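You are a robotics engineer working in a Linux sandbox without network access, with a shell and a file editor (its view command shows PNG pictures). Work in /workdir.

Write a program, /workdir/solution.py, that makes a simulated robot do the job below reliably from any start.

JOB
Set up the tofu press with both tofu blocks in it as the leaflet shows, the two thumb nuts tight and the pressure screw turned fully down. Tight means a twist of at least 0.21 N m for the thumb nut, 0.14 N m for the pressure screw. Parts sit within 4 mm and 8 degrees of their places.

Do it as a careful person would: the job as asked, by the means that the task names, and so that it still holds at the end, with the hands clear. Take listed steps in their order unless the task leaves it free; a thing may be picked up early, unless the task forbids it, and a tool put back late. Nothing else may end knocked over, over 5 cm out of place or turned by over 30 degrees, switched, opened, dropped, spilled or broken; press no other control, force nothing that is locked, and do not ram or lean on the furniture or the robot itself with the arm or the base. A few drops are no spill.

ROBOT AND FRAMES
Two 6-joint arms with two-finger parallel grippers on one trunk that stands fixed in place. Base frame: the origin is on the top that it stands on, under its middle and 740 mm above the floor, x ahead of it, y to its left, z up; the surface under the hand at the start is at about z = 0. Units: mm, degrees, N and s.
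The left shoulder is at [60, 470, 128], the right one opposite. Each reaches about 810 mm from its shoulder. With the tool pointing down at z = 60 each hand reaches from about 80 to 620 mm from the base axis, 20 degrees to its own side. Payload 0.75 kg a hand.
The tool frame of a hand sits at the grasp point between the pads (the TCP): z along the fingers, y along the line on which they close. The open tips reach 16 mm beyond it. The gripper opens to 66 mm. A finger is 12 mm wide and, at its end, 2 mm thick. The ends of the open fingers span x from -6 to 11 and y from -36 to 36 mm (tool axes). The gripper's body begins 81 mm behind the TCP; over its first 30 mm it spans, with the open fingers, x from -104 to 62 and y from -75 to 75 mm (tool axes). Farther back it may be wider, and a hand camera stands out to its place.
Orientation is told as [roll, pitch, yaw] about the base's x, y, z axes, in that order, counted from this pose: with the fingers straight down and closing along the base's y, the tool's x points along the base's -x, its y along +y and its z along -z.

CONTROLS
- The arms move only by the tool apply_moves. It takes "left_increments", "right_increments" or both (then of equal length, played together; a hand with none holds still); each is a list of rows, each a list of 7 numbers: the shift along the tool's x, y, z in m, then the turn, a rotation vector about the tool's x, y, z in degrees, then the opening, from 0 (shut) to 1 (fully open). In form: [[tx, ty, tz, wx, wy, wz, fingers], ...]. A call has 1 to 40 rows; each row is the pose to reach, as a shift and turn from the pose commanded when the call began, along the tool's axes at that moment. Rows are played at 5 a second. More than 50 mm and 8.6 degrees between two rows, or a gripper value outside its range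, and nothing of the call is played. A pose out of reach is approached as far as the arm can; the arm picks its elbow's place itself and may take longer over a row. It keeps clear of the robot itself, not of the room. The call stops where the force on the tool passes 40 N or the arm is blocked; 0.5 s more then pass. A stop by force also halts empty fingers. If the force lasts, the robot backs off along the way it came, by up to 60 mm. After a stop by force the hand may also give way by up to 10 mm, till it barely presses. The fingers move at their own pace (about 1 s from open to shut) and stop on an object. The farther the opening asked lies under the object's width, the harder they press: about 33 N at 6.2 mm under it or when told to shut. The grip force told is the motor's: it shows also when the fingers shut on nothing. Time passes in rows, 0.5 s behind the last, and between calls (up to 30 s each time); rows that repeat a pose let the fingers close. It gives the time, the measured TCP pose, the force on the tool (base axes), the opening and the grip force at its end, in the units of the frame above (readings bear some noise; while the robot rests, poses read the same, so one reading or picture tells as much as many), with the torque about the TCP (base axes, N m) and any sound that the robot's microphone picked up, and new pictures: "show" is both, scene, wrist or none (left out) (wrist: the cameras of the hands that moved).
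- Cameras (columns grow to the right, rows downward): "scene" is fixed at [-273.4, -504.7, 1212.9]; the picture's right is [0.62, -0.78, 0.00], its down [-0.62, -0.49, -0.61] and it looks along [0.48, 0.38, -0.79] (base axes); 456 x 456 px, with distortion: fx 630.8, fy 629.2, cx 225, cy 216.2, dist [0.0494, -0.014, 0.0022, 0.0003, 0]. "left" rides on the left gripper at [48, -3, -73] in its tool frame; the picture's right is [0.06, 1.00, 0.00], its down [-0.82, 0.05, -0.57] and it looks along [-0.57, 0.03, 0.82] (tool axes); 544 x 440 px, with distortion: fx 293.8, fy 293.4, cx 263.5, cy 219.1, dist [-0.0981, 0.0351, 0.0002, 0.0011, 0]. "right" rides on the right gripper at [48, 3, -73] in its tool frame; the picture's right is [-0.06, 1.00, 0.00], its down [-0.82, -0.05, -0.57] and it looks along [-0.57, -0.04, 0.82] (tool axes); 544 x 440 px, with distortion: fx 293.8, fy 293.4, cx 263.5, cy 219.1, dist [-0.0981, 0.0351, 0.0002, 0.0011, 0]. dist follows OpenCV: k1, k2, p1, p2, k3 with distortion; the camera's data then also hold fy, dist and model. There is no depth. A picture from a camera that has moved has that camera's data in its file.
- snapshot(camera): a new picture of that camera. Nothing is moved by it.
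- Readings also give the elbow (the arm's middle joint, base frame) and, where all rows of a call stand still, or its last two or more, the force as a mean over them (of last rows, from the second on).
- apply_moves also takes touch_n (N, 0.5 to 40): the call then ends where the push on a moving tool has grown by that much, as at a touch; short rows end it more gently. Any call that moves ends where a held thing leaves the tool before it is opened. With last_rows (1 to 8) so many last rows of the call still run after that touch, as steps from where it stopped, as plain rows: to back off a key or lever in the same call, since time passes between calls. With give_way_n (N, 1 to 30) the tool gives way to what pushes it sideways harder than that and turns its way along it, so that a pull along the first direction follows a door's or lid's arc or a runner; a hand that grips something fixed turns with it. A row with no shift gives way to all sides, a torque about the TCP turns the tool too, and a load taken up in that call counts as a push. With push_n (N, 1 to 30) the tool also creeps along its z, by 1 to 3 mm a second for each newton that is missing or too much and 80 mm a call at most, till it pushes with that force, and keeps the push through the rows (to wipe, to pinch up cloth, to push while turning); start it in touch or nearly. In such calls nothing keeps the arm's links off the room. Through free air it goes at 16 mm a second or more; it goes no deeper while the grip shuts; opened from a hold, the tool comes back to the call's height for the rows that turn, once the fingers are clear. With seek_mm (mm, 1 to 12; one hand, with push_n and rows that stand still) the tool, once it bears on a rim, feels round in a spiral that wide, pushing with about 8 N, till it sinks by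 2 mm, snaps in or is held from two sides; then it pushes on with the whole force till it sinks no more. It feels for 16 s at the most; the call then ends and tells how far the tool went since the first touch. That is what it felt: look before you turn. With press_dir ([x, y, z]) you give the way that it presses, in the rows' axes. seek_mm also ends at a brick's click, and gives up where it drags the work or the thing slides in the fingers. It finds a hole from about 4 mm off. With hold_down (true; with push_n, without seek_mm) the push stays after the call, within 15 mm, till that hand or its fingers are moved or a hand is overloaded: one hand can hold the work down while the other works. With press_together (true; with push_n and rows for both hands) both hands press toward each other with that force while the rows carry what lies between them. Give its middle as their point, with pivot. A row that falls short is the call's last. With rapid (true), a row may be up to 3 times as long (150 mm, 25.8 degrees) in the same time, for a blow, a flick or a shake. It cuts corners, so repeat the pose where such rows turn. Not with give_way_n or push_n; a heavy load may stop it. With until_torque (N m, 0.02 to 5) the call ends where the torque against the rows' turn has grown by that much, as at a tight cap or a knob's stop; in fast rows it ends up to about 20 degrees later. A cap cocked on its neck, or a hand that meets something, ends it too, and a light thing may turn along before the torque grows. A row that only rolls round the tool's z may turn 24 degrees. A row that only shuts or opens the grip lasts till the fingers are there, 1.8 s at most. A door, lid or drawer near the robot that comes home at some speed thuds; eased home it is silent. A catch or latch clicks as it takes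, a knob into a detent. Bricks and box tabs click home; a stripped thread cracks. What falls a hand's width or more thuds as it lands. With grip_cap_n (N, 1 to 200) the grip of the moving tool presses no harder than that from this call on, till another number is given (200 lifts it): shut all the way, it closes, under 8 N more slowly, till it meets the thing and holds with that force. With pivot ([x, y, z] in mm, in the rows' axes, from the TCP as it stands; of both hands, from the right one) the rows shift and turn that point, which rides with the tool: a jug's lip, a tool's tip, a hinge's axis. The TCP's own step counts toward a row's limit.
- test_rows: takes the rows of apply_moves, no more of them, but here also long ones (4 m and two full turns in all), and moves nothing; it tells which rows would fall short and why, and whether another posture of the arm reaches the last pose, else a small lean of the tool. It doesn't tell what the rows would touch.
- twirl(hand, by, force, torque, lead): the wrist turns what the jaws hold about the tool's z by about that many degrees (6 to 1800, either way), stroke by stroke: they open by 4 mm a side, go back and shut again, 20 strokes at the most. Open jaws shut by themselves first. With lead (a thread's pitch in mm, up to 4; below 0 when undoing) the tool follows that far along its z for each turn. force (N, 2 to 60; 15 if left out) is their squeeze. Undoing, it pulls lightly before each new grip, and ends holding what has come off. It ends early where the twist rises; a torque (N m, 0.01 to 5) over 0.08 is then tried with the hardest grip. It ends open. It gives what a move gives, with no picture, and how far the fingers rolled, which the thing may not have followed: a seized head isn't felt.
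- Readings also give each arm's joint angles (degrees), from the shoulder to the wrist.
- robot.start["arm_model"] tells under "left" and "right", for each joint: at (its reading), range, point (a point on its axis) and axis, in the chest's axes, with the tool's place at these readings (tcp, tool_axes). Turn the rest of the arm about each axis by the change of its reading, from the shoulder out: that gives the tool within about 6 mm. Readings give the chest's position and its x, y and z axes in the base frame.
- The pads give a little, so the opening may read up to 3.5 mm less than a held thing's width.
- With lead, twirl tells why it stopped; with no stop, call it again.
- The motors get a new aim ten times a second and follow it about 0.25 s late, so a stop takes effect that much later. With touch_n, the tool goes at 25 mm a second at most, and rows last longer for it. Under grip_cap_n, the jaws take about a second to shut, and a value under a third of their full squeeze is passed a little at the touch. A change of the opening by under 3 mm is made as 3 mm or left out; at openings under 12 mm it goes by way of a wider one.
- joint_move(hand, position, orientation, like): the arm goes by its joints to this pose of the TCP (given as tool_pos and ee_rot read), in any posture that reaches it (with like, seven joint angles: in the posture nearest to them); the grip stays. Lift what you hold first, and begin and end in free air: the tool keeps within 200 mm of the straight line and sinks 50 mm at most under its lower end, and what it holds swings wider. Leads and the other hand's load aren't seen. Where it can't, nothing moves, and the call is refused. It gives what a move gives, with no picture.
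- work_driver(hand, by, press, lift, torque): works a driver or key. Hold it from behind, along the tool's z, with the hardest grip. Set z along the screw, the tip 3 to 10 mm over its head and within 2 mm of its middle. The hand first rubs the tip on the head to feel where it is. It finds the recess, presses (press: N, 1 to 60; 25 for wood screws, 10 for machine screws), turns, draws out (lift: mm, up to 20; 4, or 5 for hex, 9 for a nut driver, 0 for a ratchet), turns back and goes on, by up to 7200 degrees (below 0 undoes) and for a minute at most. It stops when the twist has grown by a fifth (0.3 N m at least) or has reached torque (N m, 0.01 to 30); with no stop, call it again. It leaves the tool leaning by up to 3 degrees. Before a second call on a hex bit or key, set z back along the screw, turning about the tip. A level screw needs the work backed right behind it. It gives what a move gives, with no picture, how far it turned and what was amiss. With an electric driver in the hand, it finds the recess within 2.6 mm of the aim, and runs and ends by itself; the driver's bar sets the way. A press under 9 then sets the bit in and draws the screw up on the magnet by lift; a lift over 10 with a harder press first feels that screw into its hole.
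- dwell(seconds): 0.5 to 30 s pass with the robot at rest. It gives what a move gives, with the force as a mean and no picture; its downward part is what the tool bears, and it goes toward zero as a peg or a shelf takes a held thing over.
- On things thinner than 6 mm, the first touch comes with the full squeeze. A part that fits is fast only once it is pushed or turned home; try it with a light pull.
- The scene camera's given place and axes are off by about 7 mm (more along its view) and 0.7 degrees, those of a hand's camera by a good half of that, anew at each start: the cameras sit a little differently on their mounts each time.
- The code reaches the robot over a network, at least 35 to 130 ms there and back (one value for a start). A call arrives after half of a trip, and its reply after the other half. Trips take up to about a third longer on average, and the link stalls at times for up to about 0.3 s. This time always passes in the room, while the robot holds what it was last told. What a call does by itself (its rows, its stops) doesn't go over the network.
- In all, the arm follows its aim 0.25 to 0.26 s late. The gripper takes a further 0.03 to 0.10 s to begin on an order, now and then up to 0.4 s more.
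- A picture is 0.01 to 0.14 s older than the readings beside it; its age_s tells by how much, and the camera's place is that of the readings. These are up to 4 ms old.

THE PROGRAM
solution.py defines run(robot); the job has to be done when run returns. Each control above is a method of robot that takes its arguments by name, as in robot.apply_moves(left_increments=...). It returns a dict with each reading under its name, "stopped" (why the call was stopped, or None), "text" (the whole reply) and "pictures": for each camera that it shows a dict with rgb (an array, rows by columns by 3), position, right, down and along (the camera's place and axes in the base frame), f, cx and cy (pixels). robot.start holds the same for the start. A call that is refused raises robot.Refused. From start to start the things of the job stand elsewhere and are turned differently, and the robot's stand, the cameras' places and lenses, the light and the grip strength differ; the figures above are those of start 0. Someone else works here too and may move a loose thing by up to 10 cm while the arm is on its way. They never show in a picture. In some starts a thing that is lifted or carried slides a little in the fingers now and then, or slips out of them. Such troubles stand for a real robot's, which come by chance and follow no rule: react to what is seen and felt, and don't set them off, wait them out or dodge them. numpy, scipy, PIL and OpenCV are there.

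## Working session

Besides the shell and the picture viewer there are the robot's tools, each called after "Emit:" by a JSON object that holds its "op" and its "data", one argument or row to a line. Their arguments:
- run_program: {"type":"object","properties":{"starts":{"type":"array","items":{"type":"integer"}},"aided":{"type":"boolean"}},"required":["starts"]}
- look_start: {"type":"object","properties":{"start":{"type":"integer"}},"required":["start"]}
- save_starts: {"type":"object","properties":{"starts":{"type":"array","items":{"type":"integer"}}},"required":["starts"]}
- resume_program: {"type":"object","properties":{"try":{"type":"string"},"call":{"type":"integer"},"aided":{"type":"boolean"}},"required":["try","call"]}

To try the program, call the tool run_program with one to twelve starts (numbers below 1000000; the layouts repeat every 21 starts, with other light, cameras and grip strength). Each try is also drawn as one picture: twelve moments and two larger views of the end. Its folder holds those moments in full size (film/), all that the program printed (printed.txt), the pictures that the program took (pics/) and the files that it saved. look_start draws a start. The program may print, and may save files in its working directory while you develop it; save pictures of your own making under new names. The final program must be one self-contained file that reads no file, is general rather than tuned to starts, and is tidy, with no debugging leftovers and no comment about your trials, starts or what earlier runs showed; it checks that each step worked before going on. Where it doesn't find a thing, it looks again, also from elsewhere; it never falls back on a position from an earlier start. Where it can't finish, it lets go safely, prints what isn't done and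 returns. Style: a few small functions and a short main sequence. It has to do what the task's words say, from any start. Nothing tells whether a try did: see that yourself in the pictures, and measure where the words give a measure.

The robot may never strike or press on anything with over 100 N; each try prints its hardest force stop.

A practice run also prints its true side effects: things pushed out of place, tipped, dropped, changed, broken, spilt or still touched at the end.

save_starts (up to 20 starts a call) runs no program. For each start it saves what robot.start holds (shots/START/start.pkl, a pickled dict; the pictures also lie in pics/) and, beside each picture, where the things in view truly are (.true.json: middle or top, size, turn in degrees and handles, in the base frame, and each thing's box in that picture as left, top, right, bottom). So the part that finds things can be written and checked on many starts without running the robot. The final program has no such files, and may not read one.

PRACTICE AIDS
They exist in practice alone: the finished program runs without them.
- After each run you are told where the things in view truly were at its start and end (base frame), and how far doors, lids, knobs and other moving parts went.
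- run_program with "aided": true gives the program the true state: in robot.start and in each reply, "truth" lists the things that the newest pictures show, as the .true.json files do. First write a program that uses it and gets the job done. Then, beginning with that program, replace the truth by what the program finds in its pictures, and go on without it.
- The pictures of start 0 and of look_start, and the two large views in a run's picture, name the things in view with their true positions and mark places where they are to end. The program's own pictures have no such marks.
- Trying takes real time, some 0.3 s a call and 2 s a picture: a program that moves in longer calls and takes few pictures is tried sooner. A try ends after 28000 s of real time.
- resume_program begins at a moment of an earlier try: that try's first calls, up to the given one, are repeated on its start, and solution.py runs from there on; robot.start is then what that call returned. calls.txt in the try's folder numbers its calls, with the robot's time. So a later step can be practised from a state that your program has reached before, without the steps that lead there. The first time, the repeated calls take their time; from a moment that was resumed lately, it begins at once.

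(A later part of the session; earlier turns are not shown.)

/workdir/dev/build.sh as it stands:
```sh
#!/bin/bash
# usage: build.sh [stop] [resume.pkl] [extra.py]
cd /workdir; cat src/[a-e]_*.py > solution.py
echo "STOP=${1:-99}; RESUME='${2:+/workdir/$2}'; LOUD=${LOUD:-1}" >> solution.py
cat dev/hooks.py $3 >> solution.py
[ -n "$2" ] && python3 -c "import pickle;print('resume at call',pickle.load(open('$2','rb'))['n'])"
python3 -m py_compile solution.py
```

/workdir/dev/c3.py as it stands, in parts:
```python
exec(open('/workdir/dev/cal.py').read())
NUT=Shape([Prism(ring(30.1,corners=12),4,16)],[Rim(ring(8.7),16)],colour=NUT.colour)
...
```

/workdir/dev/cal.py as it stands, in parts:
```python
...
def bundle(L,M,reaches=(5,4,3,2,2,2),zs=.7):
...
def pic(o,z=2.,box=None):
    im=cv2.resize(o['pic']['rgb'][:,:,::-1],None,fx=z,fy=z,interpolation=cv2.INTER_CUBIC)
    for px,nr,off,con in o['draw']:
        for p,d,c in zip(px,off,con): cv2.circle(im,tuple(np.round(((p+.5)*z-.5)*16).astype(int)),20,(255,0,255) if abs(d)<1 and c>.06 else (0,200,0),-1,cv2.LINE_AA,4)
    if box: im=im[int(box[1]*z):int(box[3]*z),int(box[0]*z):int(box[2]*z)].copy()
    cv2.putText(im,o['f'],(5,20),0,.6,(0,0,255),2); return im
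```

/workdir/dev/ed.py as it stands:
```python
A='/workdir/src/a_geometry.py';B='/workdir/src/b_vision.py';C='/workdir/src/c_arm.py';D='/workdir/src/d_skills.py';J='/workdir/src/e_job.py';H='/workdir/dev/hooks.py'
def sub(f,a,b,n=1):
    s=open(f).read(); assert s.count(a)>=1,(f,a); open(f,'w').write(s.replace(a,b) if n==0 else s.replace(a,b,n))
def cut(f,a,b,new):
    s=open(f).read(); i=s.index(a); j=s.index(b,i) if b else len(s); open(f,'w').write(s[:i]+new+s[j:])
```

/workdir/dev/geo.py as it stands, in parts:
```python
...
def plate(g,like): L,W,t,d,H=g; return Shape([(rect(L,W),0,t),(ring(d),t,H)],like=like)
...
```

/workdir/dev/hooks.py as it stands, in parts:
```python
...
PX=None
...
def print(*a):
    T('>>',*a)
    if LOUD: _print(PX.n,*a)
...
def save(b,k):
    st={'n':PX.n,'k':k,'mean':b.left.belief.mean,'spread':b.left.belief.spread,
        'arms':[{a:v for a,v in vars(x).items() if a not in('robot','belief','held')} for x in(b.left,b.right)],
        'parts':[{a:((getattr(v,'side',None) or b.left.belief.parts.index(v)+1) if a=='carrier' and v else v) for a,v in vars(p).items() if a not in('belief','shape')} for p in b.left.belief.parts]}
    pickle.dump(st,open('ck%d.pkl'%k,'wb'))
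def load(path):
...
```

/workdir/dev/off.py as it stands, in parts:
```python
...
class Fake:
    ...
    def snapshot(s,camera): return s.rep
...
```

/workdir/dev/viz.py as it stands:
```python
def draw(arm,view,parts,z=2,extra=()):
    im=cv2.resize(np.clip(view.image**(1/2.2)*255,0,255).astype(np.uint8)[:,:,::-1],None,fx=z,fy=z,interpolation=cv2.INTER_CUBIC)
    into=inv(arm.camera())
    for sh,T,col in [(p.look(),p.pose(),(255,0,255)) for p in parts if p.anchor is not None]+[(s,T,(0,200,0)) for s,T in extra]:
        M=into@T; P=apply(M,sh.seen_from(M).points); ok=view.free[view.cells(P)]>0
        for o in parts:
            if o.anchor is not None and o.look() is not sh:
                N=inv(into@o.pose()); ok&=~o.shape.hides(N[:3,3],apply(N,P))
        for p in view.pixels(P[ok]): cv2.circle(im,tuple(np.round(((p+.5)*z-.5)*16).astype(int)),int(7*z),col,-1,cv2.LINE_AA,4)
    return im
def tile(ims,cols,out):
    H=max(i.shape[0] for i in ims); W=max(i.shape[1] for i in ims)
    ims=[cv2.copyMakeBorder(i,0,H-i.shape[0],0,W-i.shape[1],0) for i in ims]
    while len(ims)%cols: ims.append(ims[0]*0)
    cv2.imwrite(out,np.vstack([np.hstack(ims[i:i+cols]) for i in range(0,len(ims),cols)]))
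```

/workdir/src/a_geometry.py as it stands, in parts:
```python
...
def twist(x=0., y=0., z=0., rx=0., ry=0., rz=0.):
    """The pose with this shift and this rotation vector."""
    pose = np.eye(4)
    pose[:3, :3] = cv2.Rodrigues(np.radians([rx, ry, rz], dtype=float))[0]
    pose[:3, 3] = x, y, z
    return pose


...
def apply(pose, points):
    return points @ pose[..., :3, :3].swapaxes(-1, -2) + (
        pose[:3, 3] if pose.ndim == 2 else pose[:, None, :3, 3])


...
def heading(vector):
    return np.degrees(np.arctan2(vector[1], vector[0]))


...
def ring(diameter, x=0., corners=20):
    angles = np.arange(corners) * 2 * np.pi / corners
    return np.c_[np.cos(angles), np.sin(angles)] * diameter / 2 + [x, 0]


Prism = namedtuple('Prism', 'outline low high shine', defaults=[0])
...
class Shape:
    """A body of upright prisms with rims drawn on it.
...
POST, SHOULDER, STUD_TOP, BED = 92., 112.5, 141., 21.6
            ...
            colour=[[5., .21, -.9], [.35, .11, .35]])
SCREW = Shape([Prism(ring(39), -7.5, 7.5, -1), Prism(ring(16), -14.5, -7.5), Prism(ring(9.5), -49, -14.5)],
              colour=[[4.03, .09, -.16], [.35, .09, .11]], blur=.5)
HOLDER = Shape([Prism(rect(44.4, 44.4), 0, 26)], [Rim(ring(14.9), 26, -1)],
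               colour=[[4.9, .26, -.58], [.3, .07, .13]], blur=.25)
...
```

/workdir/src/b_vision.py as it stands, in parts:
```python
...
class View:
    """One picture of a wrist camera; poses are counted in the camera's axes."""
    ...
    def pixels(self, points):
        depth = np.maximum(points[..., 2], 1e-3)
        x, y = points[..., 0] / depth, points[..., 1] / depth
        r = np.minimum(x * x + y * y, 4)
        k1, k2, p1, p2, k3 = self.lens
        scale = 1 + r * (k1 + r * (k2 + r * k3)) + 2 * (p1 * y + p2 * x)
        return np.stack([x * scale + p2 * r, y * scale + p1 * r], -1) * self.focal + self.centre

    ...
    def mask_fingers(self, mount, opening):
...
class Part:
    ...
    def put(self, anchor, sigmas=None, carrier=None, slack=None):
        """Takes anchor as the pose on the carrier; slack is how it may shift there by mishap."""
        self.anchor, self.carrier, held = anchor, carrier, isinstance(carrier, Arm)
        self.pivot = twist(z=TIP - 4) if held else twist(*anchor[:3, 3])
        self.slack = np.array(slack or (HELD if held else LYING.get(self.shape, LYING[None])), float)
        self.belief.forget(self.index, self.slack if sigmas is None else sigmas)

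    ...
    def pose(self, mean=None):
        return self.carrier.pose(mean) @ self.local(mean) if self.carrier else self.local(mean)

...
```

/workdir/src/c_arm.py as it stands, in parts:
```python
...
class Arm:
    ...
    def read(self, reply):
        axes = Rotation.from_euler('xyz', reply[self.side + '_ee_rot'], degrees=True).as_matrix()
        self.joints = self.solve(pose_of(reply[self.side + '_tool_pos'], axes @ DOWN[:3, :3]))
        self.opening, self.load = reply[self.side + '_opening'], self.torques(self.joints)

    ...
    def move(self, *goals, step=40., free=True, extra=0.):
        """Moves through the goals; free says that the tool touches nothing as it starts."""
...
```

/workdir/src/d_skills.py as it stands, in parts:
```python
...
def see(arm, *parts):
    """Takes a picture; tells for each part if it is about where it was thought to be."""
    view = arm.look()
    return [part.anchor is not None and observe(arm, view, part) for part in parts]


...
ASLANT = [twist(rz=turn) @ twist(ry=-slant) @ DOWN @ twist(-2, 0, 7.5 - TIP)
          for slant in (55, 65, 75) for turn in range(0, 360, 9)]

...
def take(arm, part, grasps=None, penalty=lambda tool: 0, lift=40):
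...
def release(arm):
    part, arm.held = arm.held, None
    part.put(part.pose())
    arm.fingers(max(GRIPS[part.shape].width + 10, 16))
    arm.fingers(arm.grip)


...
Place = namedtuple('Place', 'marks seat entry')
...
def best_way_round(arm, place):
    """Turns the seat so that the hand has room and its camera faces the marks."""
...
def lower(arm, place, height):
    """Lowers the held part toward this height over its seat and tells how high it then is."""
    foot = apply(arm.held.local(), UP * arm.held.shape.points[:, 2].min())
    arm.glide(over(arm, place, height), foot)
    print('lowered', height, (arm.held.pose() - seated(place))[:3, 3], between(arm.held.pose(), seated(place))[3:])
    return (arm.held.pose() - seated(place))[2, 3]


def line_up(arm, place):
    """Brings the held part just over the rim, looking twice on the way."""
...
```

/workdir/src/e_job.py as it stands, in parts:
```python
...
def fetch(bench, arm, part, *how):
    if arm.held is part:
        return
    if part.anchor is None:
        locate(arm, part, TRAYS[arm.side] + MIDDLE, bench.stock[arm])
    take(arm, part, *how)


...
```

View /workdir/dev/m1.png

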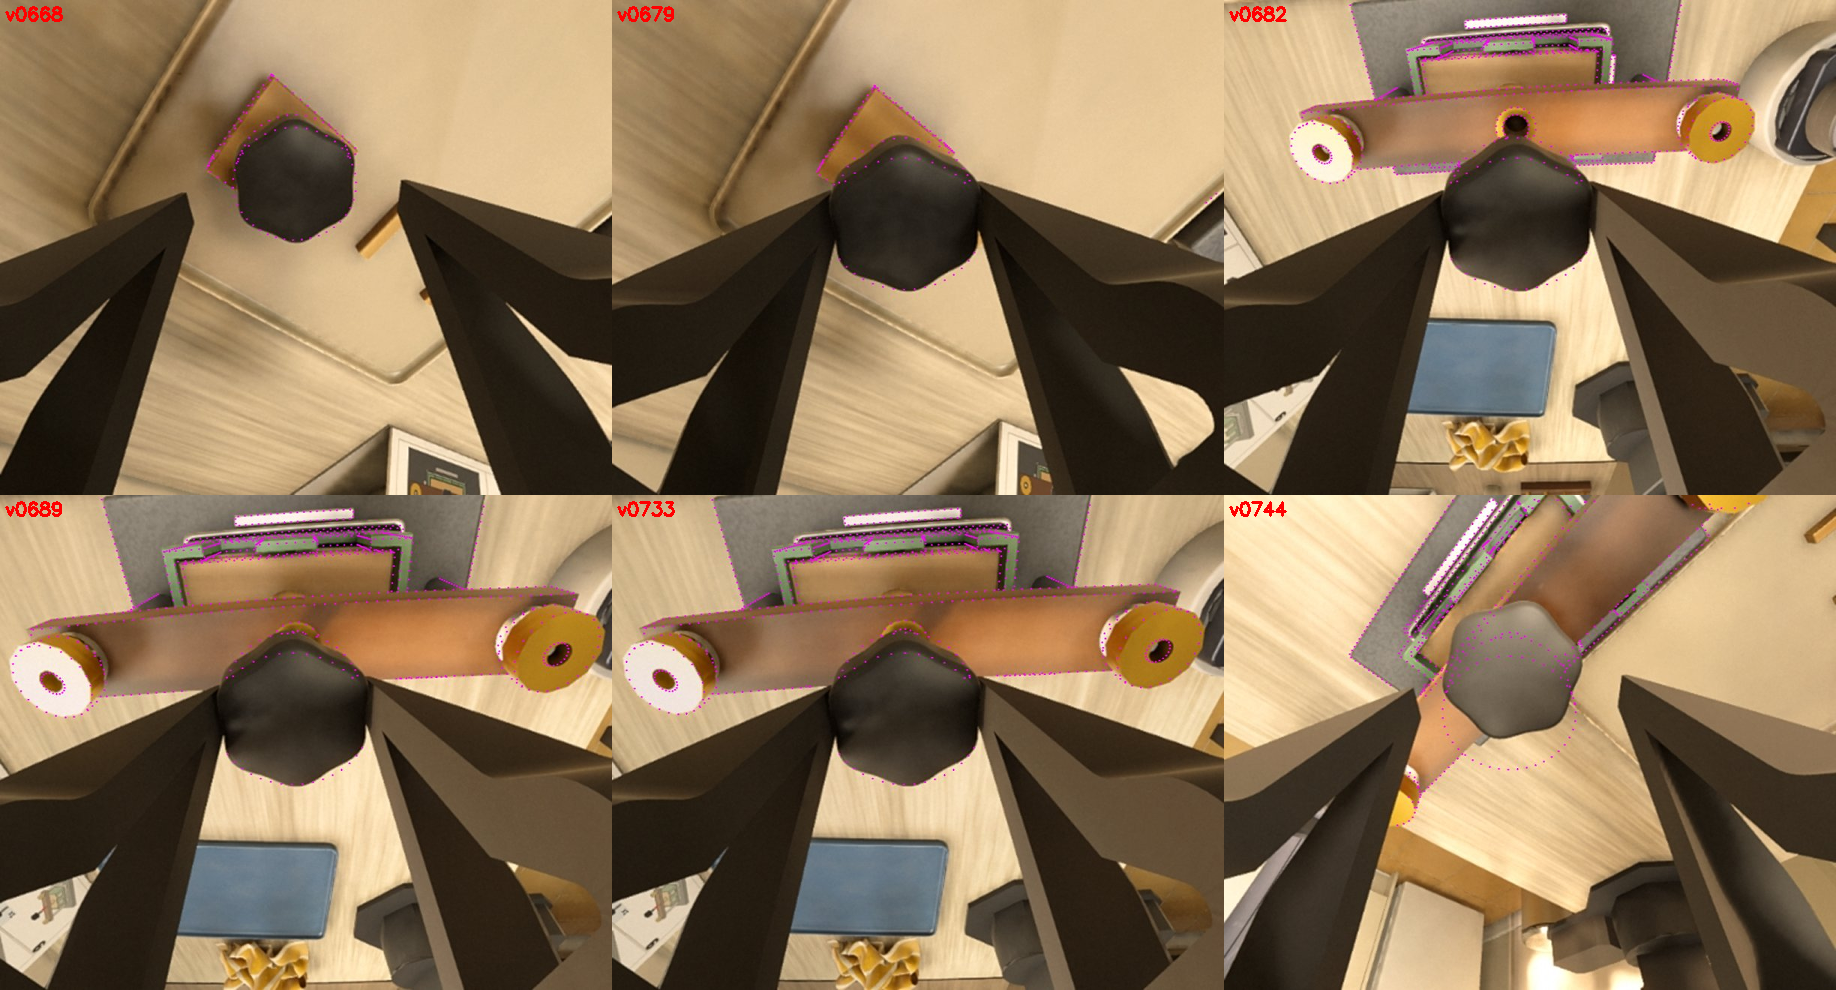

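```bash
cd /workdir; python3 - <<'E'
import pickle,numpy as np,cv2
np.set_printoptions(precision=2,suppress=True)
for n in (668,679,682,689,733,744):
    o=pickle.load(open('runs/032_start1/l%04d.pkl'%n,'rb'))
    print(n,[{k:v for k,v in t.items() if k not in('name',)} for t in o['truth'] if 'screw' in t['name']], o['tcp'][:3,3],o['tcp'][:3,0],o['tcp'][:3,2])
ims=[]
for n in (668,679,682,733):
    o=pickle.load(open('runs/032_start1/l%04d.pkl'%n,'rb'))
    im=o['pic']['rgb'][90:280,170:360,::-1]; im=(255*(im/255.)**.5).astype(np.uint8)
    ims.append(cv2.resize(im,None,fx=2.5,fy=2.5,interpolation=cv2.INTER_CUBIC))
cv2.imwrite('dev/m1.png',np.hstack(ims))
E
ls runs/032_start1/film
```

```text
668 [{'centre': [427.0, -259.0, 37.0], 'size': [40.0, 40.0, 57.0], 'yaw': 103.0, 'tilt': 0, 'foot_top_z': [8.0, 65.0]}] [ 433.21 -264.56   93.98] [-0.71 -0.7   0.09] [-0.15  0.03 -0.99]
679 [{'centre': [426.0, -260.0, 74.0], 'size': [40.0, 40.0, 57.0], 'yaw': 103.0, 'tilt': 1, 'foot_top_z': [45.0, 103.0]}] [ 428.61 -264.13  106.89] [-0.72 -0.68  0.11] [-0.16  0.02 -0.99]
682 [{'centre': [236.0, -6.0, 195.0], 'size': [40.0, 40.0, 57.0], 'yaw': 150.0, 'tilt': 10, 'foot_top_z': [163.0, 228.0]}] [233.78  -9.89 228.9 ] [ 0.02 -1.   -0.01] [ 0.01  0.01 -1.  ]
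689 [{'centre': [238.0, -5.0, 157.0], 'size': [40.0, 40.0, 57.0], 'yaw': 150.0, 'tilt': 9, 'foot_top_z': [125.0, 189.0]}] [236.47  -8.19 190.18] [ 0.02 -1.    0.  ] [ 0. -0. -1.]
733 [{'centre': [236.0, -5.0, 160.0], 'size': [40.0, 40.0, 57.0], 'yaw': 150.0, 'tilt': 8, 'foot_top_z': [128.0, 192.0]}] [235.08  -8.46 193.5 ] [ 0.01 -1.   -0.  ] [-0.  0. -1.]
744 [{'centre': [238.0, -6.0, 143.0], 'size': [40.0, 40.0, 57.0], 'yaw': -34.0, 'tilt': 13, 'foot_top_z': [110.0, 177.0]}] [238.9  -10.88 192.37] [ 0.68  0.73 -0.02] [-0.   -0.02 -1.  ]
00_760s.png
01_801s.png
02_801s.png
03_845s.png
04_890s.png
05_890s.png
06_940s.png
07_940s.png
08_990s.png
09_1042s.png
10_1042s.png
11_1051s.png
```

View /workdir/dev/m1.png

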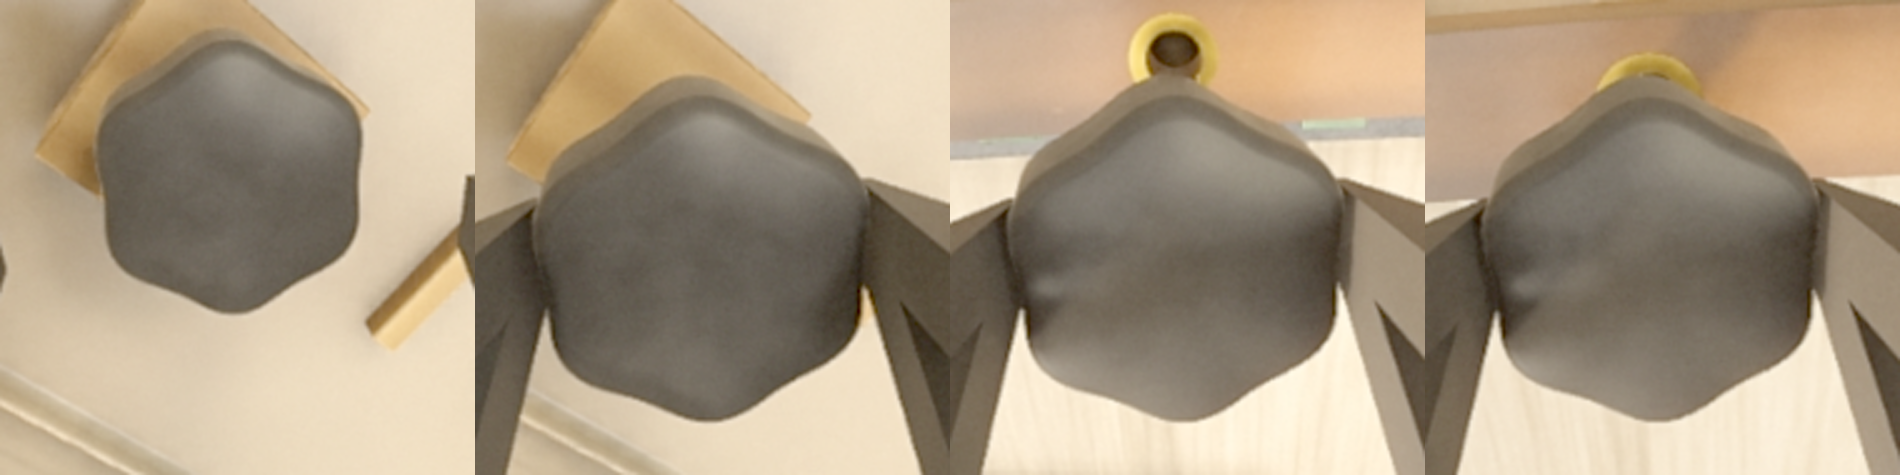

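```bash
cd /workdir; cat > dev/e10.py <<'E'
def tr(msg):
    t=robot_truth(); print(msg,[(u['name'][-6:],u['centre'],u['yaw'],u['tilt']) for u in t if u['name'] in('pressure screw','pressing plate','tofu press base')])
def robot_truth():
    PX.snapshot(camera='scene'); return PX.truth
def after(b):
    arm=b.right; s=b.screw
    s.put(twist(z=53.5),(1,1,1,.1,.1,1),b.holder,(1,1,.3,.1,.1,1))
    place=Place([b.base,b.bar],twist(z=16 + 14.5),34.5)
    take(arm,s); place=best_way_round(arm,place); line_up(arm,place); tr('lined')
    save(b,60)
    lower(arm,place,28); tr('28')
    lower(arm,place,20); tr('20')
    lower(arm,place,10); tr('10')
    before=arm.pose(); arm.move(twist(z=7)@before,free=False); print('pull',(arm.pose()-before)[:3,3]); tr('pulled')
    arm.move(before,free=False); release(arm); tr('released'); 
    arm.move(twist(z=30)@arm.pose(),free=False); see(arm,b.base); tr('clear'); save(b,61)
E
LOUD=1 dev/build.sh 53 runs/032_start1/ck53.pkl dev/e10.py
```

```text
resume at call 663
```

Emit:
{"op": "resume_program", "data": {
  "try": "032_start1",
  "call": 663,
  "aided": true
}}

```text
start 1: the program ran to its end; ended at 942 s after 5 calls; force stops 0; side effects: none; picture: runs/033_start1/film.png
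truly, at the start (base frame, mm): tofu press base middle [340.0, 75.0, 71.0], turned -12.0 degrees; drip pan middle [263.0, 399.0, 14.0], turned -94.0 degrees; tofu mold middle [366.0, 416.0, 35.0], turned -94.0 degrees; tofu block middle [355.0, 303.0, 24.0], turned 139.0 degrees; tofu block middle [458.0, 341.0, 24.0], turned -94.0 degrees; pressing plate middle [250.0, -147.0, 19.0], turned -78.0 degrees; cross bar middle [326.0, -201.0, 12.0], turned -89.0 degrees; nylon washer middle [423.0, -129.0, 15.0], turned -89.0 degrees; nylon washer middle [424.0, -189.0, 15.0], turned -89.0 degrees; thumb nut middle [377.0, -181.0, 12.0], turned 116.0 degrees; thumb nut middle [275.0, -237.0, 12.0], turned 100.0 degrees; pressure screw middle [386.0, -313.0, 24.0], turned -99.0 degrees; beige prep tray middle [359.0, -200.0, 15.0], turned -89.0 degrees; blue prep tray middle [358.0, 383.0, 6.0], turned -94.0 degrees; tofu press leaflet middle [643.0, 184.0, 133.0], turned -88.0 degrees
truly, at the end (base frame, mm): tofu press base middle [234.0, -9.0, 71.0], turned 1.0 degrees; drip pan middle [235.0, -9.0, 32.0], turned 1.0 degrees; tofu mold middle [238.0, -11.0, 57.0], turned 1.0 degrees; tofu block middle [264.0, -10.0, 54.0], turned -180.0 degrees; tofu block middle [210.0, -10.0, 54.0], turned 0.0 degrees; pressing plate middle [239.0, -10.0, 89.0], turned 0.0 degrees; cross bar middle [235.0, -9.0, 120.0], turned -179.0 degrees; nylon washer middle [326.0, -8.0, 130.0], turned -52.0 degrees; nylon washer middle [143.0, -11.0, 130.0], turned -31.0 degrees; thumb nut middle [326.0, -8.0, 140.0], turned 112.0 degrees; thumb nut middle [142.0, -10.0, 140.0], turned 123.0 degrees; pressure screw middle [427.0, -259.0, 37.0], turned 103.0 degrees; beige prep tray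 middle [359.0, -199.0, 15.0], turned -89.0 degrees; blue prep tray middle [358.0, 383.0, 6.0], turned -94.0 degrees; napkin middle [322.0, 614.0, 17.0], its own corners [[263.0, 677.0, 1.0], [244.0, 537.0, 1.0], [401.0, 548.0, 1.0], [384.0, 694.0, 1.0]], 25% lying open
663 == end
668 Traceback (most recent call last):
  File "solution.py", line 1255, in run
    if 'after' in globals(): after(b)
                             ~~~~~^^^
  File "solution.py", line 1266, in after
    take(arm,s); place=best_way_round(arm,place); line_up(arm,place); tr('lined')
    ~~~~^^^^^^^
  File "solution.py", line 844, in take
    raise Failed(f'the {part.name} is no longer there')
<run_path>.Failed: the pressure screw is no longer there
```

```bash
cd /workdir; cat > dev/scrc.py <<'E'
exec(open('/workdir/dev/cal.py').read())
ims=[]
for f in sorted(glob.glob('runs/02[2-7]_start1/l*.pkl')):
    o=pickle.load(open(f,'rb')); v=View(o['pic']); into=inv(o['cam'])
    for n,T,h in o['parts']:
        if n=='pressure screw':
            c=apply(T,np.array([0,0,-20.])); p=apply(into,c)
            if not 20<p[2]<175: continue
            u=v.pixels(p); t=[t for t in o['truth'] if t['name']==n]
            if 30<u[0]<514 and 30<u[1]<410 and t:
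                r=int(42*294/p[2])+4; x,y=int(u[0]),int(u[1])
                im=np.pad(o['pic']['rgb'],((200,200),(200,200),(0,0)))[y+200-r:y+200+r,x+200-r:x+200+r,::-1]; im=(255*(im/255.)**.7).astype(np.uint8)
                im=cv2.resize(im,(380,380),interpolation=cv2.INTER_CUBIC); cv2.putText(im,'%s %s t%d'%(f[5:8],f[-8:-4],t[0]['tilt']),(3,15),0,.5,(0,0,255),1); ims.append(im)
print(len(ims)); tile(ims[-15:],5,'dev/m1.png')
E
python3 dev/scrc.py
```

```text
23
```

View /workdir/dev/m1.png

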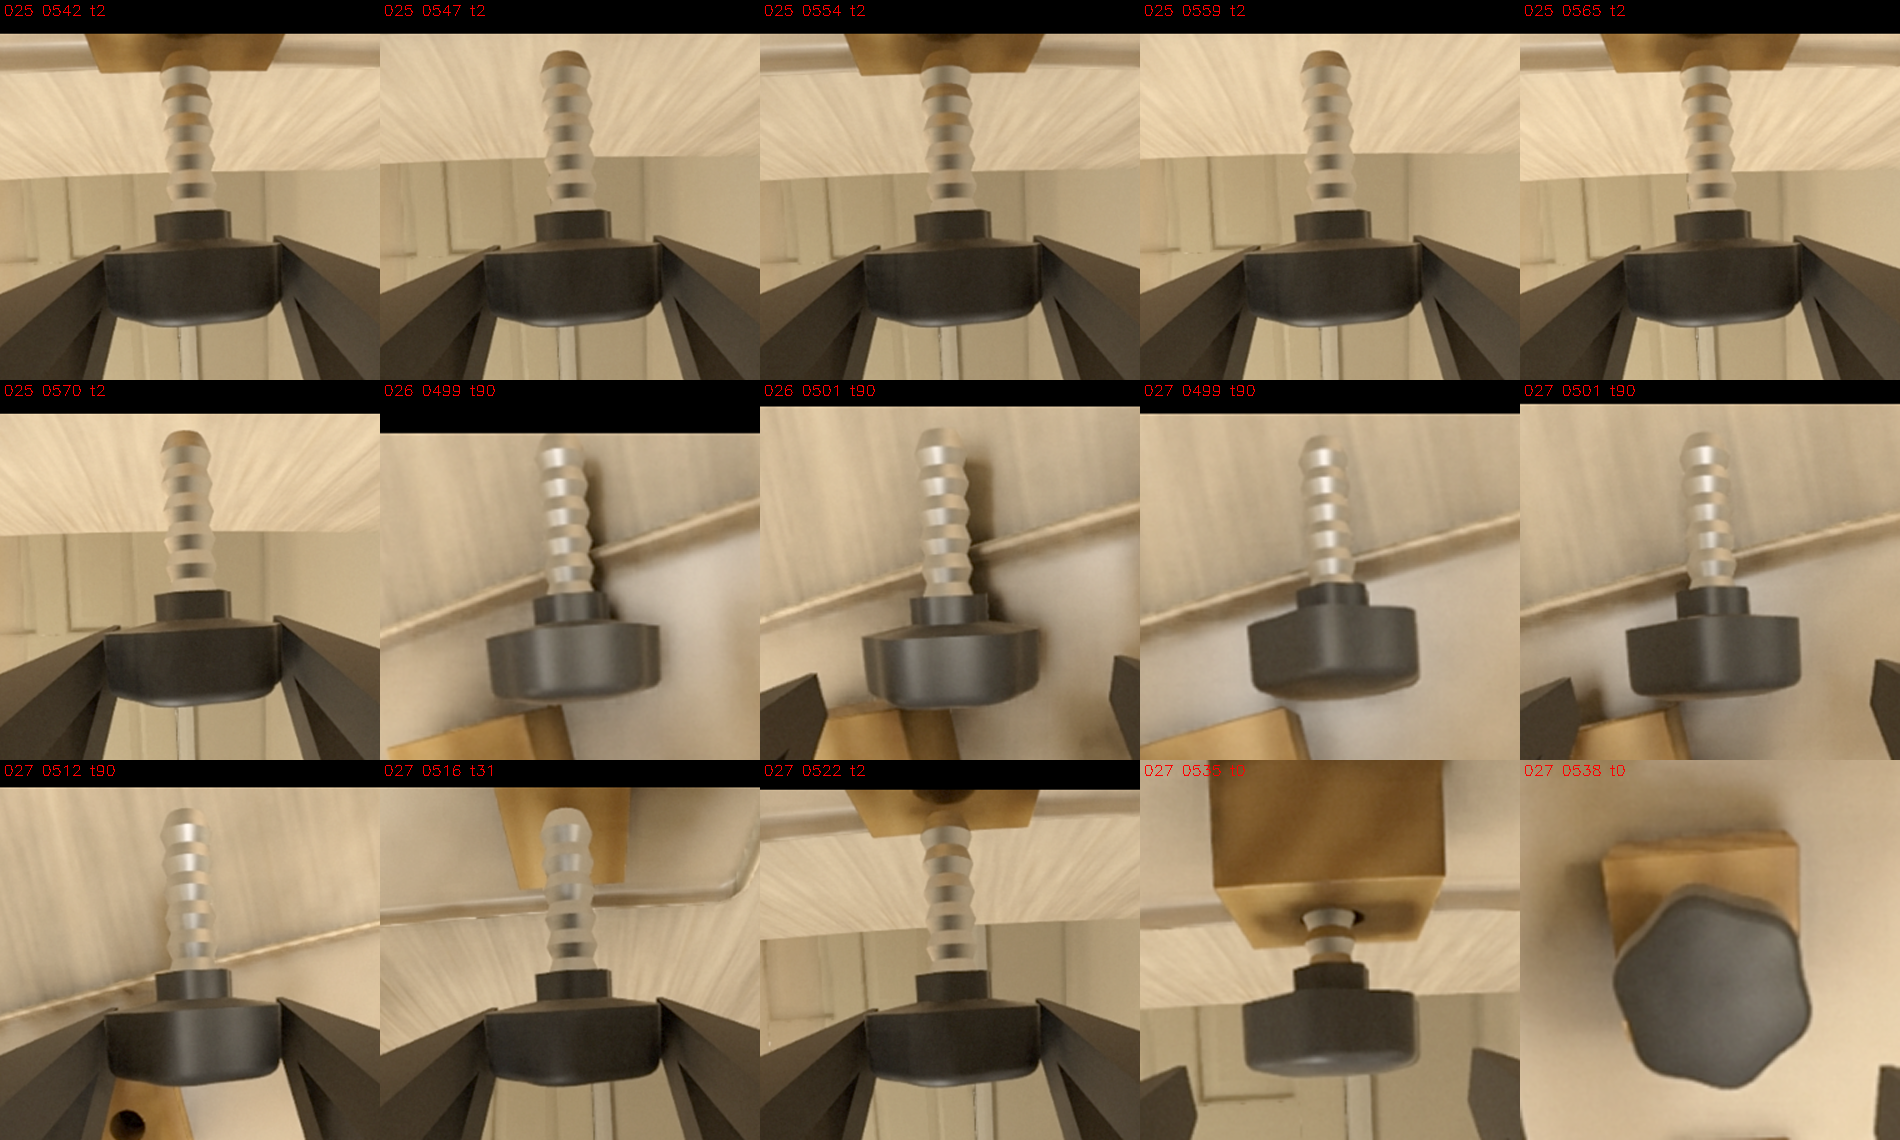

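```bash
cd /workdir; cat > dev/c4.py <<'E'
exec(open('/workdir/dev/cal.py').read())
L=[]
for f in ['027_start1/l0535','027_start1/l0538','032_start1/l0666','032_start1/l0668']+['031_start1/l05%d'%k for k in (40,42,46,48,58,60,64)]:
    o=pickle.load(open('runs/%s.pkl'%f,'rb')); o['f']=f; v=View(o['pic']); v.mask_fingers(o['mount'],o['opening']); o['v']=v; o['held']=[]
    H=[T for n,T,_ in o['parts'] if n=='screw holder'][0]
    o['cam']=twist(*(np.array([428,-260,4])-H[:3,3]))@o['cam']
    o['things']=[('HOLDER',twist(428,-260,4,rz=heading(H[:3,0])),('HOLDER',)),('SCREW',twist(427,-259.5,57.5),('SCREW',))]; L.append(o)
M={'SCREW':(lambda d,lo,hi,e,hub:Shape([Prism(ring(d),lo,hi,-1),Prism(ring(e),hub,lo,-1),Prism(ring(10.5),-49.5,hub)]),[39,-7,7,17,-14.5],[2,2,2,2,2])}
bundle(L,M,(9,8,7,6,6,6,6),1.)
tile([pic(o,3,(170,60,370,260)) for o in L[:4]],4,'dev/m1.png')
E
python3 dev/c4.py 2>&1 | tail
```

```text
SCREW [ 38.34  -7.86   8.14  17.29 -15.45] +- [0.06 0.3  0.3  0.28 0.31]
{'HOLDER': (8, np.float64(0.81)), 'SCREW': (10, np.float64(0.48))}
{('HOLDER',): array([-0.18,  0.07,  0.  ,  0.1 ])}
```

View /workdir/dev/m1.png

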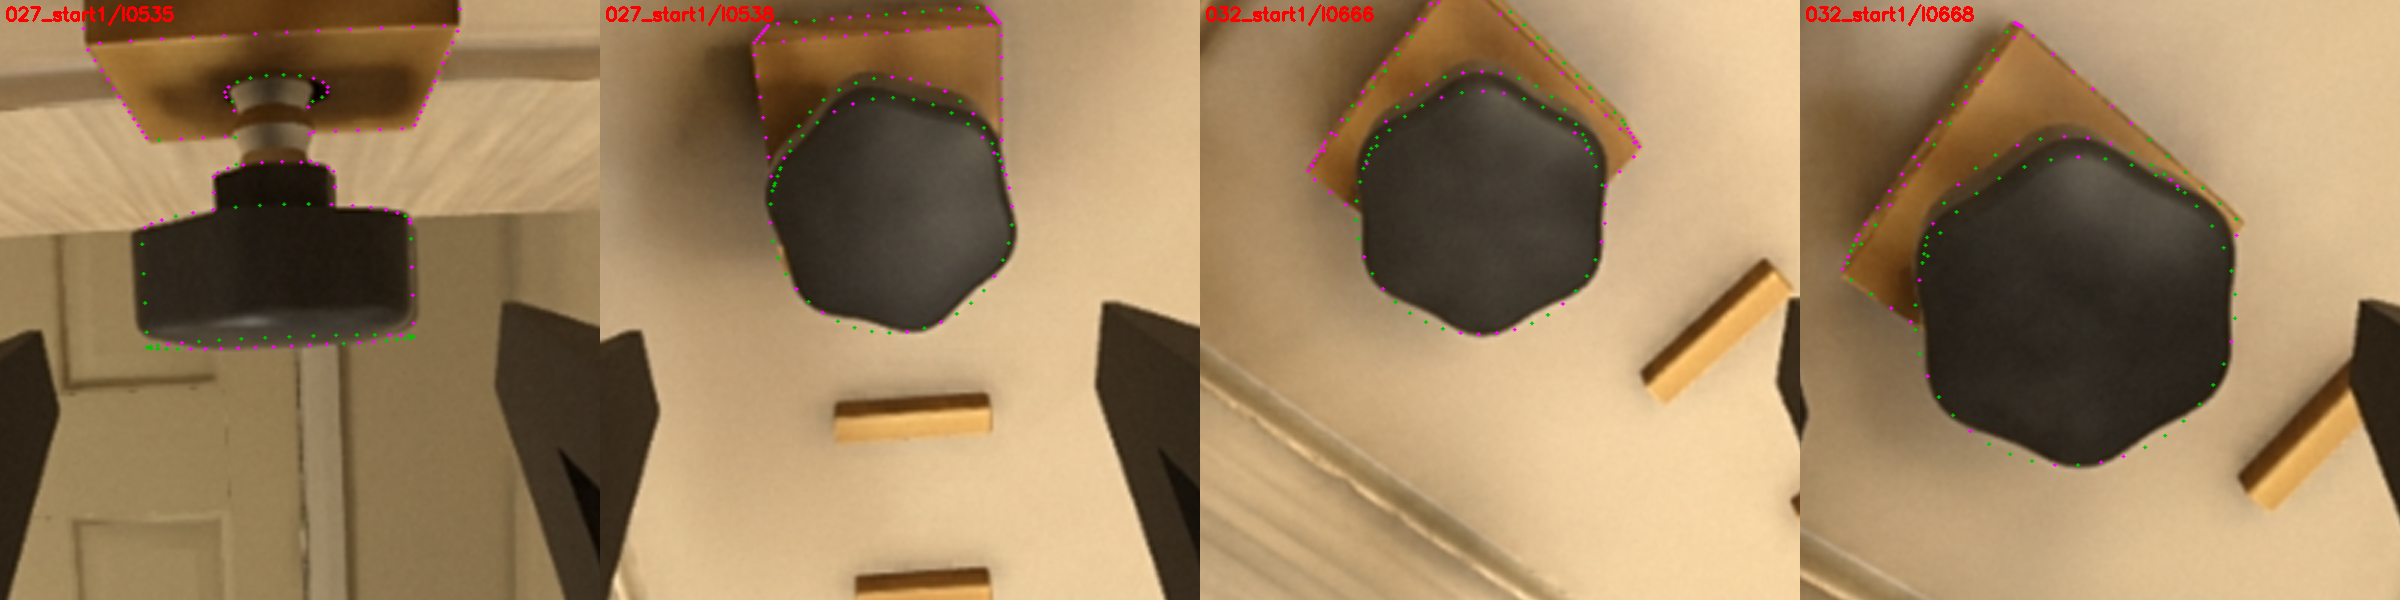

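```bash
cd /workdir; ls shots | tr '\n' ' '; python3 - <<'E'
import json,glob
for k in range(21):
    out={}
    for f in glob.glob('/workdir/shots/%d/pics/*.true.json'%k):
        d=json.load(open(f))
        for t in (d if isinstance(d,list) else d['things']):
            if 'screw' in t['name']: out['s']=(t['centre'],t['yaw'],t['tilt'],t['foot_top_z'])
            if 'beige' in t['name']: out['t']=(t['centre'][:2],t['yaw'])
            if 'base' in t['name']: out['b']=(t['centre'][:2],t['yaw'])
    print(k,str(out).replace('.0',''))
E
ls runs/027_start1/ck*; grep '>>' runs/027_start1/trace.txt | cut -c1-150 | head; python3 -c "
import pickle,glob
for f in glob.glob('runs/02[1-7]_start1/ck*.pkl'): print(f,pickle.load(open(f,'rb'))['n'])"
```

```text
0 1 10 11 12 13 14 15 16 17 18 19 2 3 4 5 6 7 8 9 0 {'b': ([290, 47], -14), 's': ([513, -337, 24], 29, 90, [4, 44]), 't': ([366, -250], -90)}
1 {'b': ([340, 75], -12), 's': ([386, -313, 24], -99, 90, [4, 44]), 't': ([359, -200], -89)}
2 {'b': ([315, -2], -175), 's': ([472, -305, 24], -136, 90, [4, 44]), 't': ([361, -244], -93)}
3 {'b': ([328, 19], 115), 's': ([517, -275, 20], -176, 90, [0, 40]), 't': ([360, -292], -93)}
4 {'b': ([324, 9], -61), 's': ([437, -357, 24], 73, 90, [4, 44]), 't': ([316, -300], -90)}
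5 {'b': ([340, 13], 3), 's': ([264, -133, 24], 29, 90, [4, 44]), 't': ([359, -245], -94)}
6 {'b': ([330, -4], -20), 's': ([563, -227, 14], 137, 70, [-18, 47]), 't': ([361, -250], -88)}
7 {'b': ([382, 43], -174), 's': ([379, -248, 24], -3, 90, [4, 44]), 't': ([359, -312], -91)}
8 {'b': ([341, 8], -36), 's': ([262, -381, 24], -106, 90, [4, 44]), 't': ([351, -299], -96)}
9 {'b': ([309, -8], -119), 's': ([268, -249, 18], -70, 70, [-15, 52]), 't': ([364, -331], -88)}
10 {'b': ([323, 48], 174), 's': ([425, -422, 30], 109, 91, [9, 51]), 't': ([359, -300], -93)}
11 {'b': ([341, -15], -40), 's': ([404, -358, 33], -124, 0, [4, 61]), 't': ([366, -300], -90)}
12 {'b': ([315, 93], -58), 's': ([483, -95, 24], 172, 90, [4, 44]), 't': ([362, -214], -89)}
13 {'b': ([251, -7], 46), 's': ([113, -168, 20], 159, 90, [-8, 48]), 't': ([316, -300], -90)}
14 {'b': ([311, 70], 7), 's': ([271, -232, 18], -49, 71, [-13, 50]), 't': ([358, -298], -87)}
15 {'b': ([312, 59], -17), 's': ([166, -201, 24], 143, 90, [4, 44]), 't': ([316, -300], -90)}
16 {'b': ([324, 73], -172), 's': ([457, -379, 24], -96, 90, [4, 44]), 't': ([366, -250], -90)}
17 {'b': ([349, 15], -136), 's': ([495, -349, 24], -20, 90, [4, 44]), 't': ([364, -294], -92)}
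18 {'b': ([295, 59], 158), 's': ([473, -316, 24], -122, 90, [4, 44]), 't': ([361, -304], -92)}
19 {'b': ([334, -3], -89), 's': ([283, -367, 24], 89, 90, [4, 44]), 't': ([368, -300], -90)}
20 {}
runs/027_start1/ck10.pkl
runs/027_start1/ck30.pkl
runs/027_start1/ck31.pkl
runs/027_start1/ck32.pkl
494 >> == end
495 >> [ 391.2 -297.4   24.2] [ 0.2  1.  -0. ] [ 432.4 -269.     3.9]
512 >> joints [ 36.5  20.2  91.8 -14.2  86.7 -42.9] [([389.0, -315.0, 87.0], -8.0, 90)]
526 >> entered -6.8 [-0.8  0. ]
531 >> lowered 0.6 [-0.4 -0.4]
531 >> joints [ 47.2  48.4  67.  -40.6 111.8 135.6] [([427.0, -260.0, 37.0], 103.0, 3)]
535 >> [([427.0, -259.0, 37.0], 103.0, 0)]
538 >> [([427.0, -259.0, 37.0], 103.0, 0)] [ 427.4 -265.3    5.2]
runs/025_start1/ck10.pkl 494
runs/025_start1/ck30.pkl 511
runs/026_start1/ck10.pkl 494
runs/023_start1/ck0.pkl 0
runs/022_start1/ck10.pkl 494
runs/024_start1/ck10.pkl 494
runs/021_start1/ck10.pkl 440
runs/021_start1/ck21.pkl 494
runs/027_start1/ck32.pkl 538
runs/027_start1/ck31.pkl 531
runs/027_start1/ck10.pkl 494
runs/027_start1/ck30.pkl 512
```

Emit:
{"op": "save_starts", "data": {
  "starts": [32,53,22,43,27,48,31,34]
}}

```text
shots/32: start.pkl, pics/000_scene.true.json, pics/000_right.true.json, pics/000_left.true.json
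shots/53: start.pkl, pics/000_scene.true.json, pics/000_right.true.json, pics/000_left.true.json
shots/22: start.pkl, pics/000_scene.true.json, pics/000_right.true.json, pics/000_left.true.json
shots/43: start.pkl, pics/000_scene.true.json, pics/000_right.true.json, pics/000_left.true.json
shots/27: start.pkl, pics/000_scene.true.json, pics/000_right.true.json, pics/000_left.true.json
shots/48: start.pkl, pics/000_scene.true.json, pics/000_right.true.json, pics/000_left.true.json
shots/31: start.pkl, pics/000_scene.true.json, pics/000_right.true.json, pics/000_left.true.json
shots/34: start.pkl, pics/000_scene.true.json, pics/000_right.true.json, pics/000_left.true.json
```

```bash
cd /workdir; python3 - <<'E'
import json,glob,cv2,numpy as np
ims=[]
for k in (11,32,53,1,22,43,6,27,48,10,31,13,34):
    out={}
    for f in glob.glob('/workdir/shots/%d/pics/*.true.json'%k):
        d=json.load(open(f))
        for t in (d if isinstance(d,list) else d['things']):
            if 'screw' in t['name']:
                out['s']=(t['centre'],t['yaw'],t['tilt'],t['foot_top_z'])
                if k in(11,32,53):
                    im=cv2.imread(f.replace('.true.json','.png')); b=t['box']; x,y=(b[0]+b[2])//2,(b[1]+b[3])//2; r=max(b[2]-b[0],b[3]-b[1])+8
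                    ims.append(cv2.resize(np.pad(im,((200,200),(200,200),(0,0)))[y+200-r:y+200+r,x+200-r:x+200+r],(300,300),interpolation=cv2.INTER_CUBIC))
    print(k,str(out).replace('.0',''))
cv2.imwrite('dev/m1.png',np.hstack(ims))
E
```

```text
Traceback (most recent call last):
  File "<stdin>", line 11, in <module>
KeyError: 'box'
```

View /workdir/dev/m1.png

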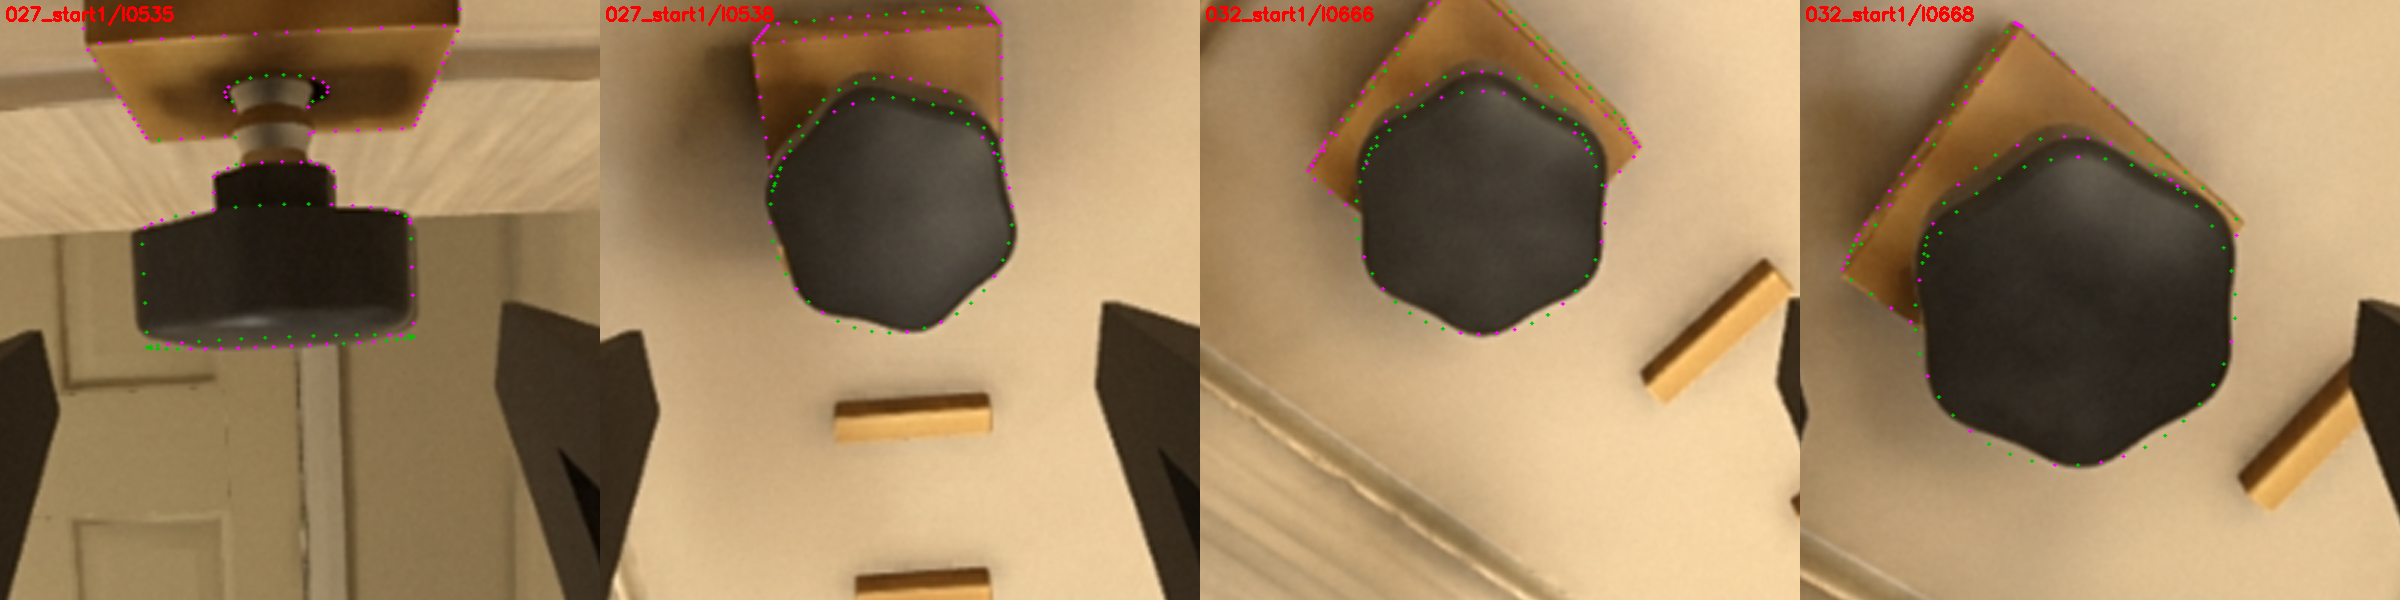

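```bash
cd /workdir; python3 - <<'E'
import json,glob,cv2,numpy as np
ims=[]
for k in (11,32,53,1,22,43,6,27,48,10,31,13,34):
    out={}
    for f in glob.glob('/workdir/shots/%d/pics/*.true.json'%k):
        d=json.load(open(f))
        for t in (d if isinstance(d,list) else d['things']):
            if 'screw' in t['name']:
                out['s']=(t['centre'],t['yaw'],t['tilt'],t['foot_top_z'])
                if k in(11,32,53) and 'box' in t:
                    im=cv2.imread(f.replace('.true.json','.png')); b=t['box']; x,y=(b[0]+b[2])//2,(b[1]+b[3])//2; r=max(b[2]-b[0],b[3]-b[1])+8
                    ims.append(cv2.resize(np.pad(im,((200,200),(200,200),(0,0)))[y+200-r:y+200+r,x+200-r:x+200+r],(250,250),interpolation=cv2.INTER_CUBIC))
    print(k,str(out).replace('.0',''))
cv2.imwrite('dev/m1.png',np.hstack(ims))
E
```

```text
11 {'s': ([404, -358, 33], -124, 0, [4, 61])}
32 {'s': ([404, -358, 33], -124, 0, [4, 61])}
53 {'s': ([404, -358, 33], -124, 0, [4, 61])}
1 {'s': ([386, -313, 24], -99, 90, [4, 44])}
22 {'s': ([386, -313, 24], -99, 90, [4, 44])}
43 {'s': ([386, -313, 24], -99, 90, [4, 44])}
6 {'s': ([563, -227, 14], 137, 70, [-18, 47])}
27 {'s': ([563, -227, 14], 137, 70, [-18, 47])}
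48 {'s': ([563, -227, 14], 137, 70, [-18, 47])}
10 {'s': ([425, -422, 30], 109, 91, [9, 51])}
31 {'s': ([424, -422, 30], 109, 91, [9, 51])}
13 {'s': ([113, -168, 20], 159, 90, [-8, 48])}
34 {}
```

View /workdir/dev/m1.png

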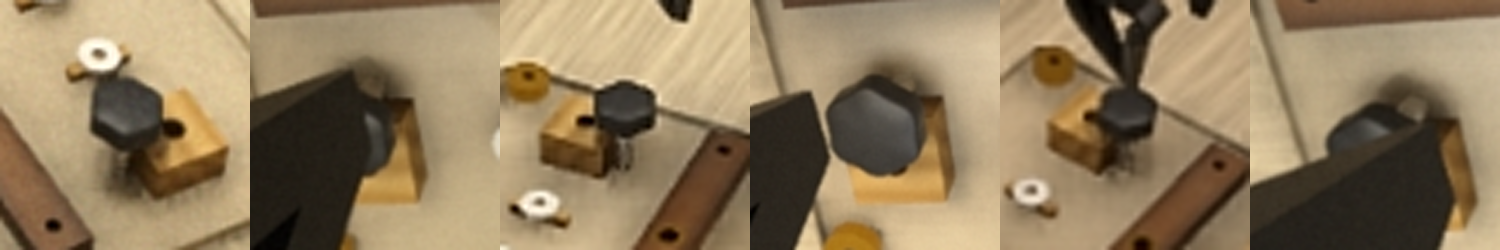

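```bash
cd /workdir; python3 - <<'E'
exec(open('dev/ed.py').read())
cut(A,"SCREW = Shape","HOLDER =","""SCREW = Shape([Prism(ring(38.4), -7.5, 7.5, -1), Prism(ring(17.3), -15, -7.5, -1), Prism(ring(10.3), -49.5, -15)],
              colour=[[4.03, .09, -.16], [.35, .09, .11]], blur=.7)
""")
sub(D,"for slant in (55, 65, 75) for turn","for slant in (35, 55, 65, 75) for turn")
E
cat > dev/e10.py <<'E'
def tr(msg):
    t=robot_truth(); print(msg,[(u['name'][-6:],u['centre'],u['yaw'],u['tilt']) for u in t if u['name'] in('pressure screw',)])
def robot_truth():
    PX.snapshot(camera='scene'); return PX.truth
def fixup(b):
    b.bar.put(twist(z=SHOULDER),(.5,.5,.3,.1,.1,.3),b.base,(.3,.3,.1,.1,.1,.3))
    b.plate.put(twist(z=48),(.5,.5,.3,.1,.1,.3),b.mold,(.3,.3,.1,.1,.1,.3))
    for w,s in zip(b.washers,(1,-1)): w.put(twist(s*POST,0,16),(.3,.3,.1,.1,.1,.1),b.bar,(.3,.3,.1,.1,.1,.3))
    b.nuts[0].put(twist(POST,0,20),(.3,.3,.1,.1,.1,10),b.bar,(.3,.3,.1,.1,.1,.3))
def after(b):
    arm=b.right; s=b.screw; fixup(b); s.anchor=None
    place=Place([b.base,b.bar],twist(z=16 + 25.5),24)
    fetch(b,arm,s,ASLANT,lambda tool: 8 * abs(tool[2, 1]) - 8 * tool[2, 2]); tr('taken')
    place=best_way_round(arm,place); line_up(arm,place); tr('lined'); print(s.pose()[:3,2:].T)
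    save(b,60)
    lower(arm,place,18); tr('18')
    lower(arm,place,12); tr('12')
    lower(arm,place,5); tr('5')
    before=arm.pose(); arm.move(twist(z=7)@before,free=False); print('pull',(arm.pose()-before)[:3,3]); tr('pulled')
    arm.move(before,free=False); release(arm); tr('released'); 
    arm.move(arm.pose()@twist(z=-45),free=False); see(arm,b.base); tr('clear'); save(b,61)
E
LOUD=1 dev/build.sh 10 runs/021_start1/ck21.pkl dev/e10.py
```

```text
resume at call 494
```

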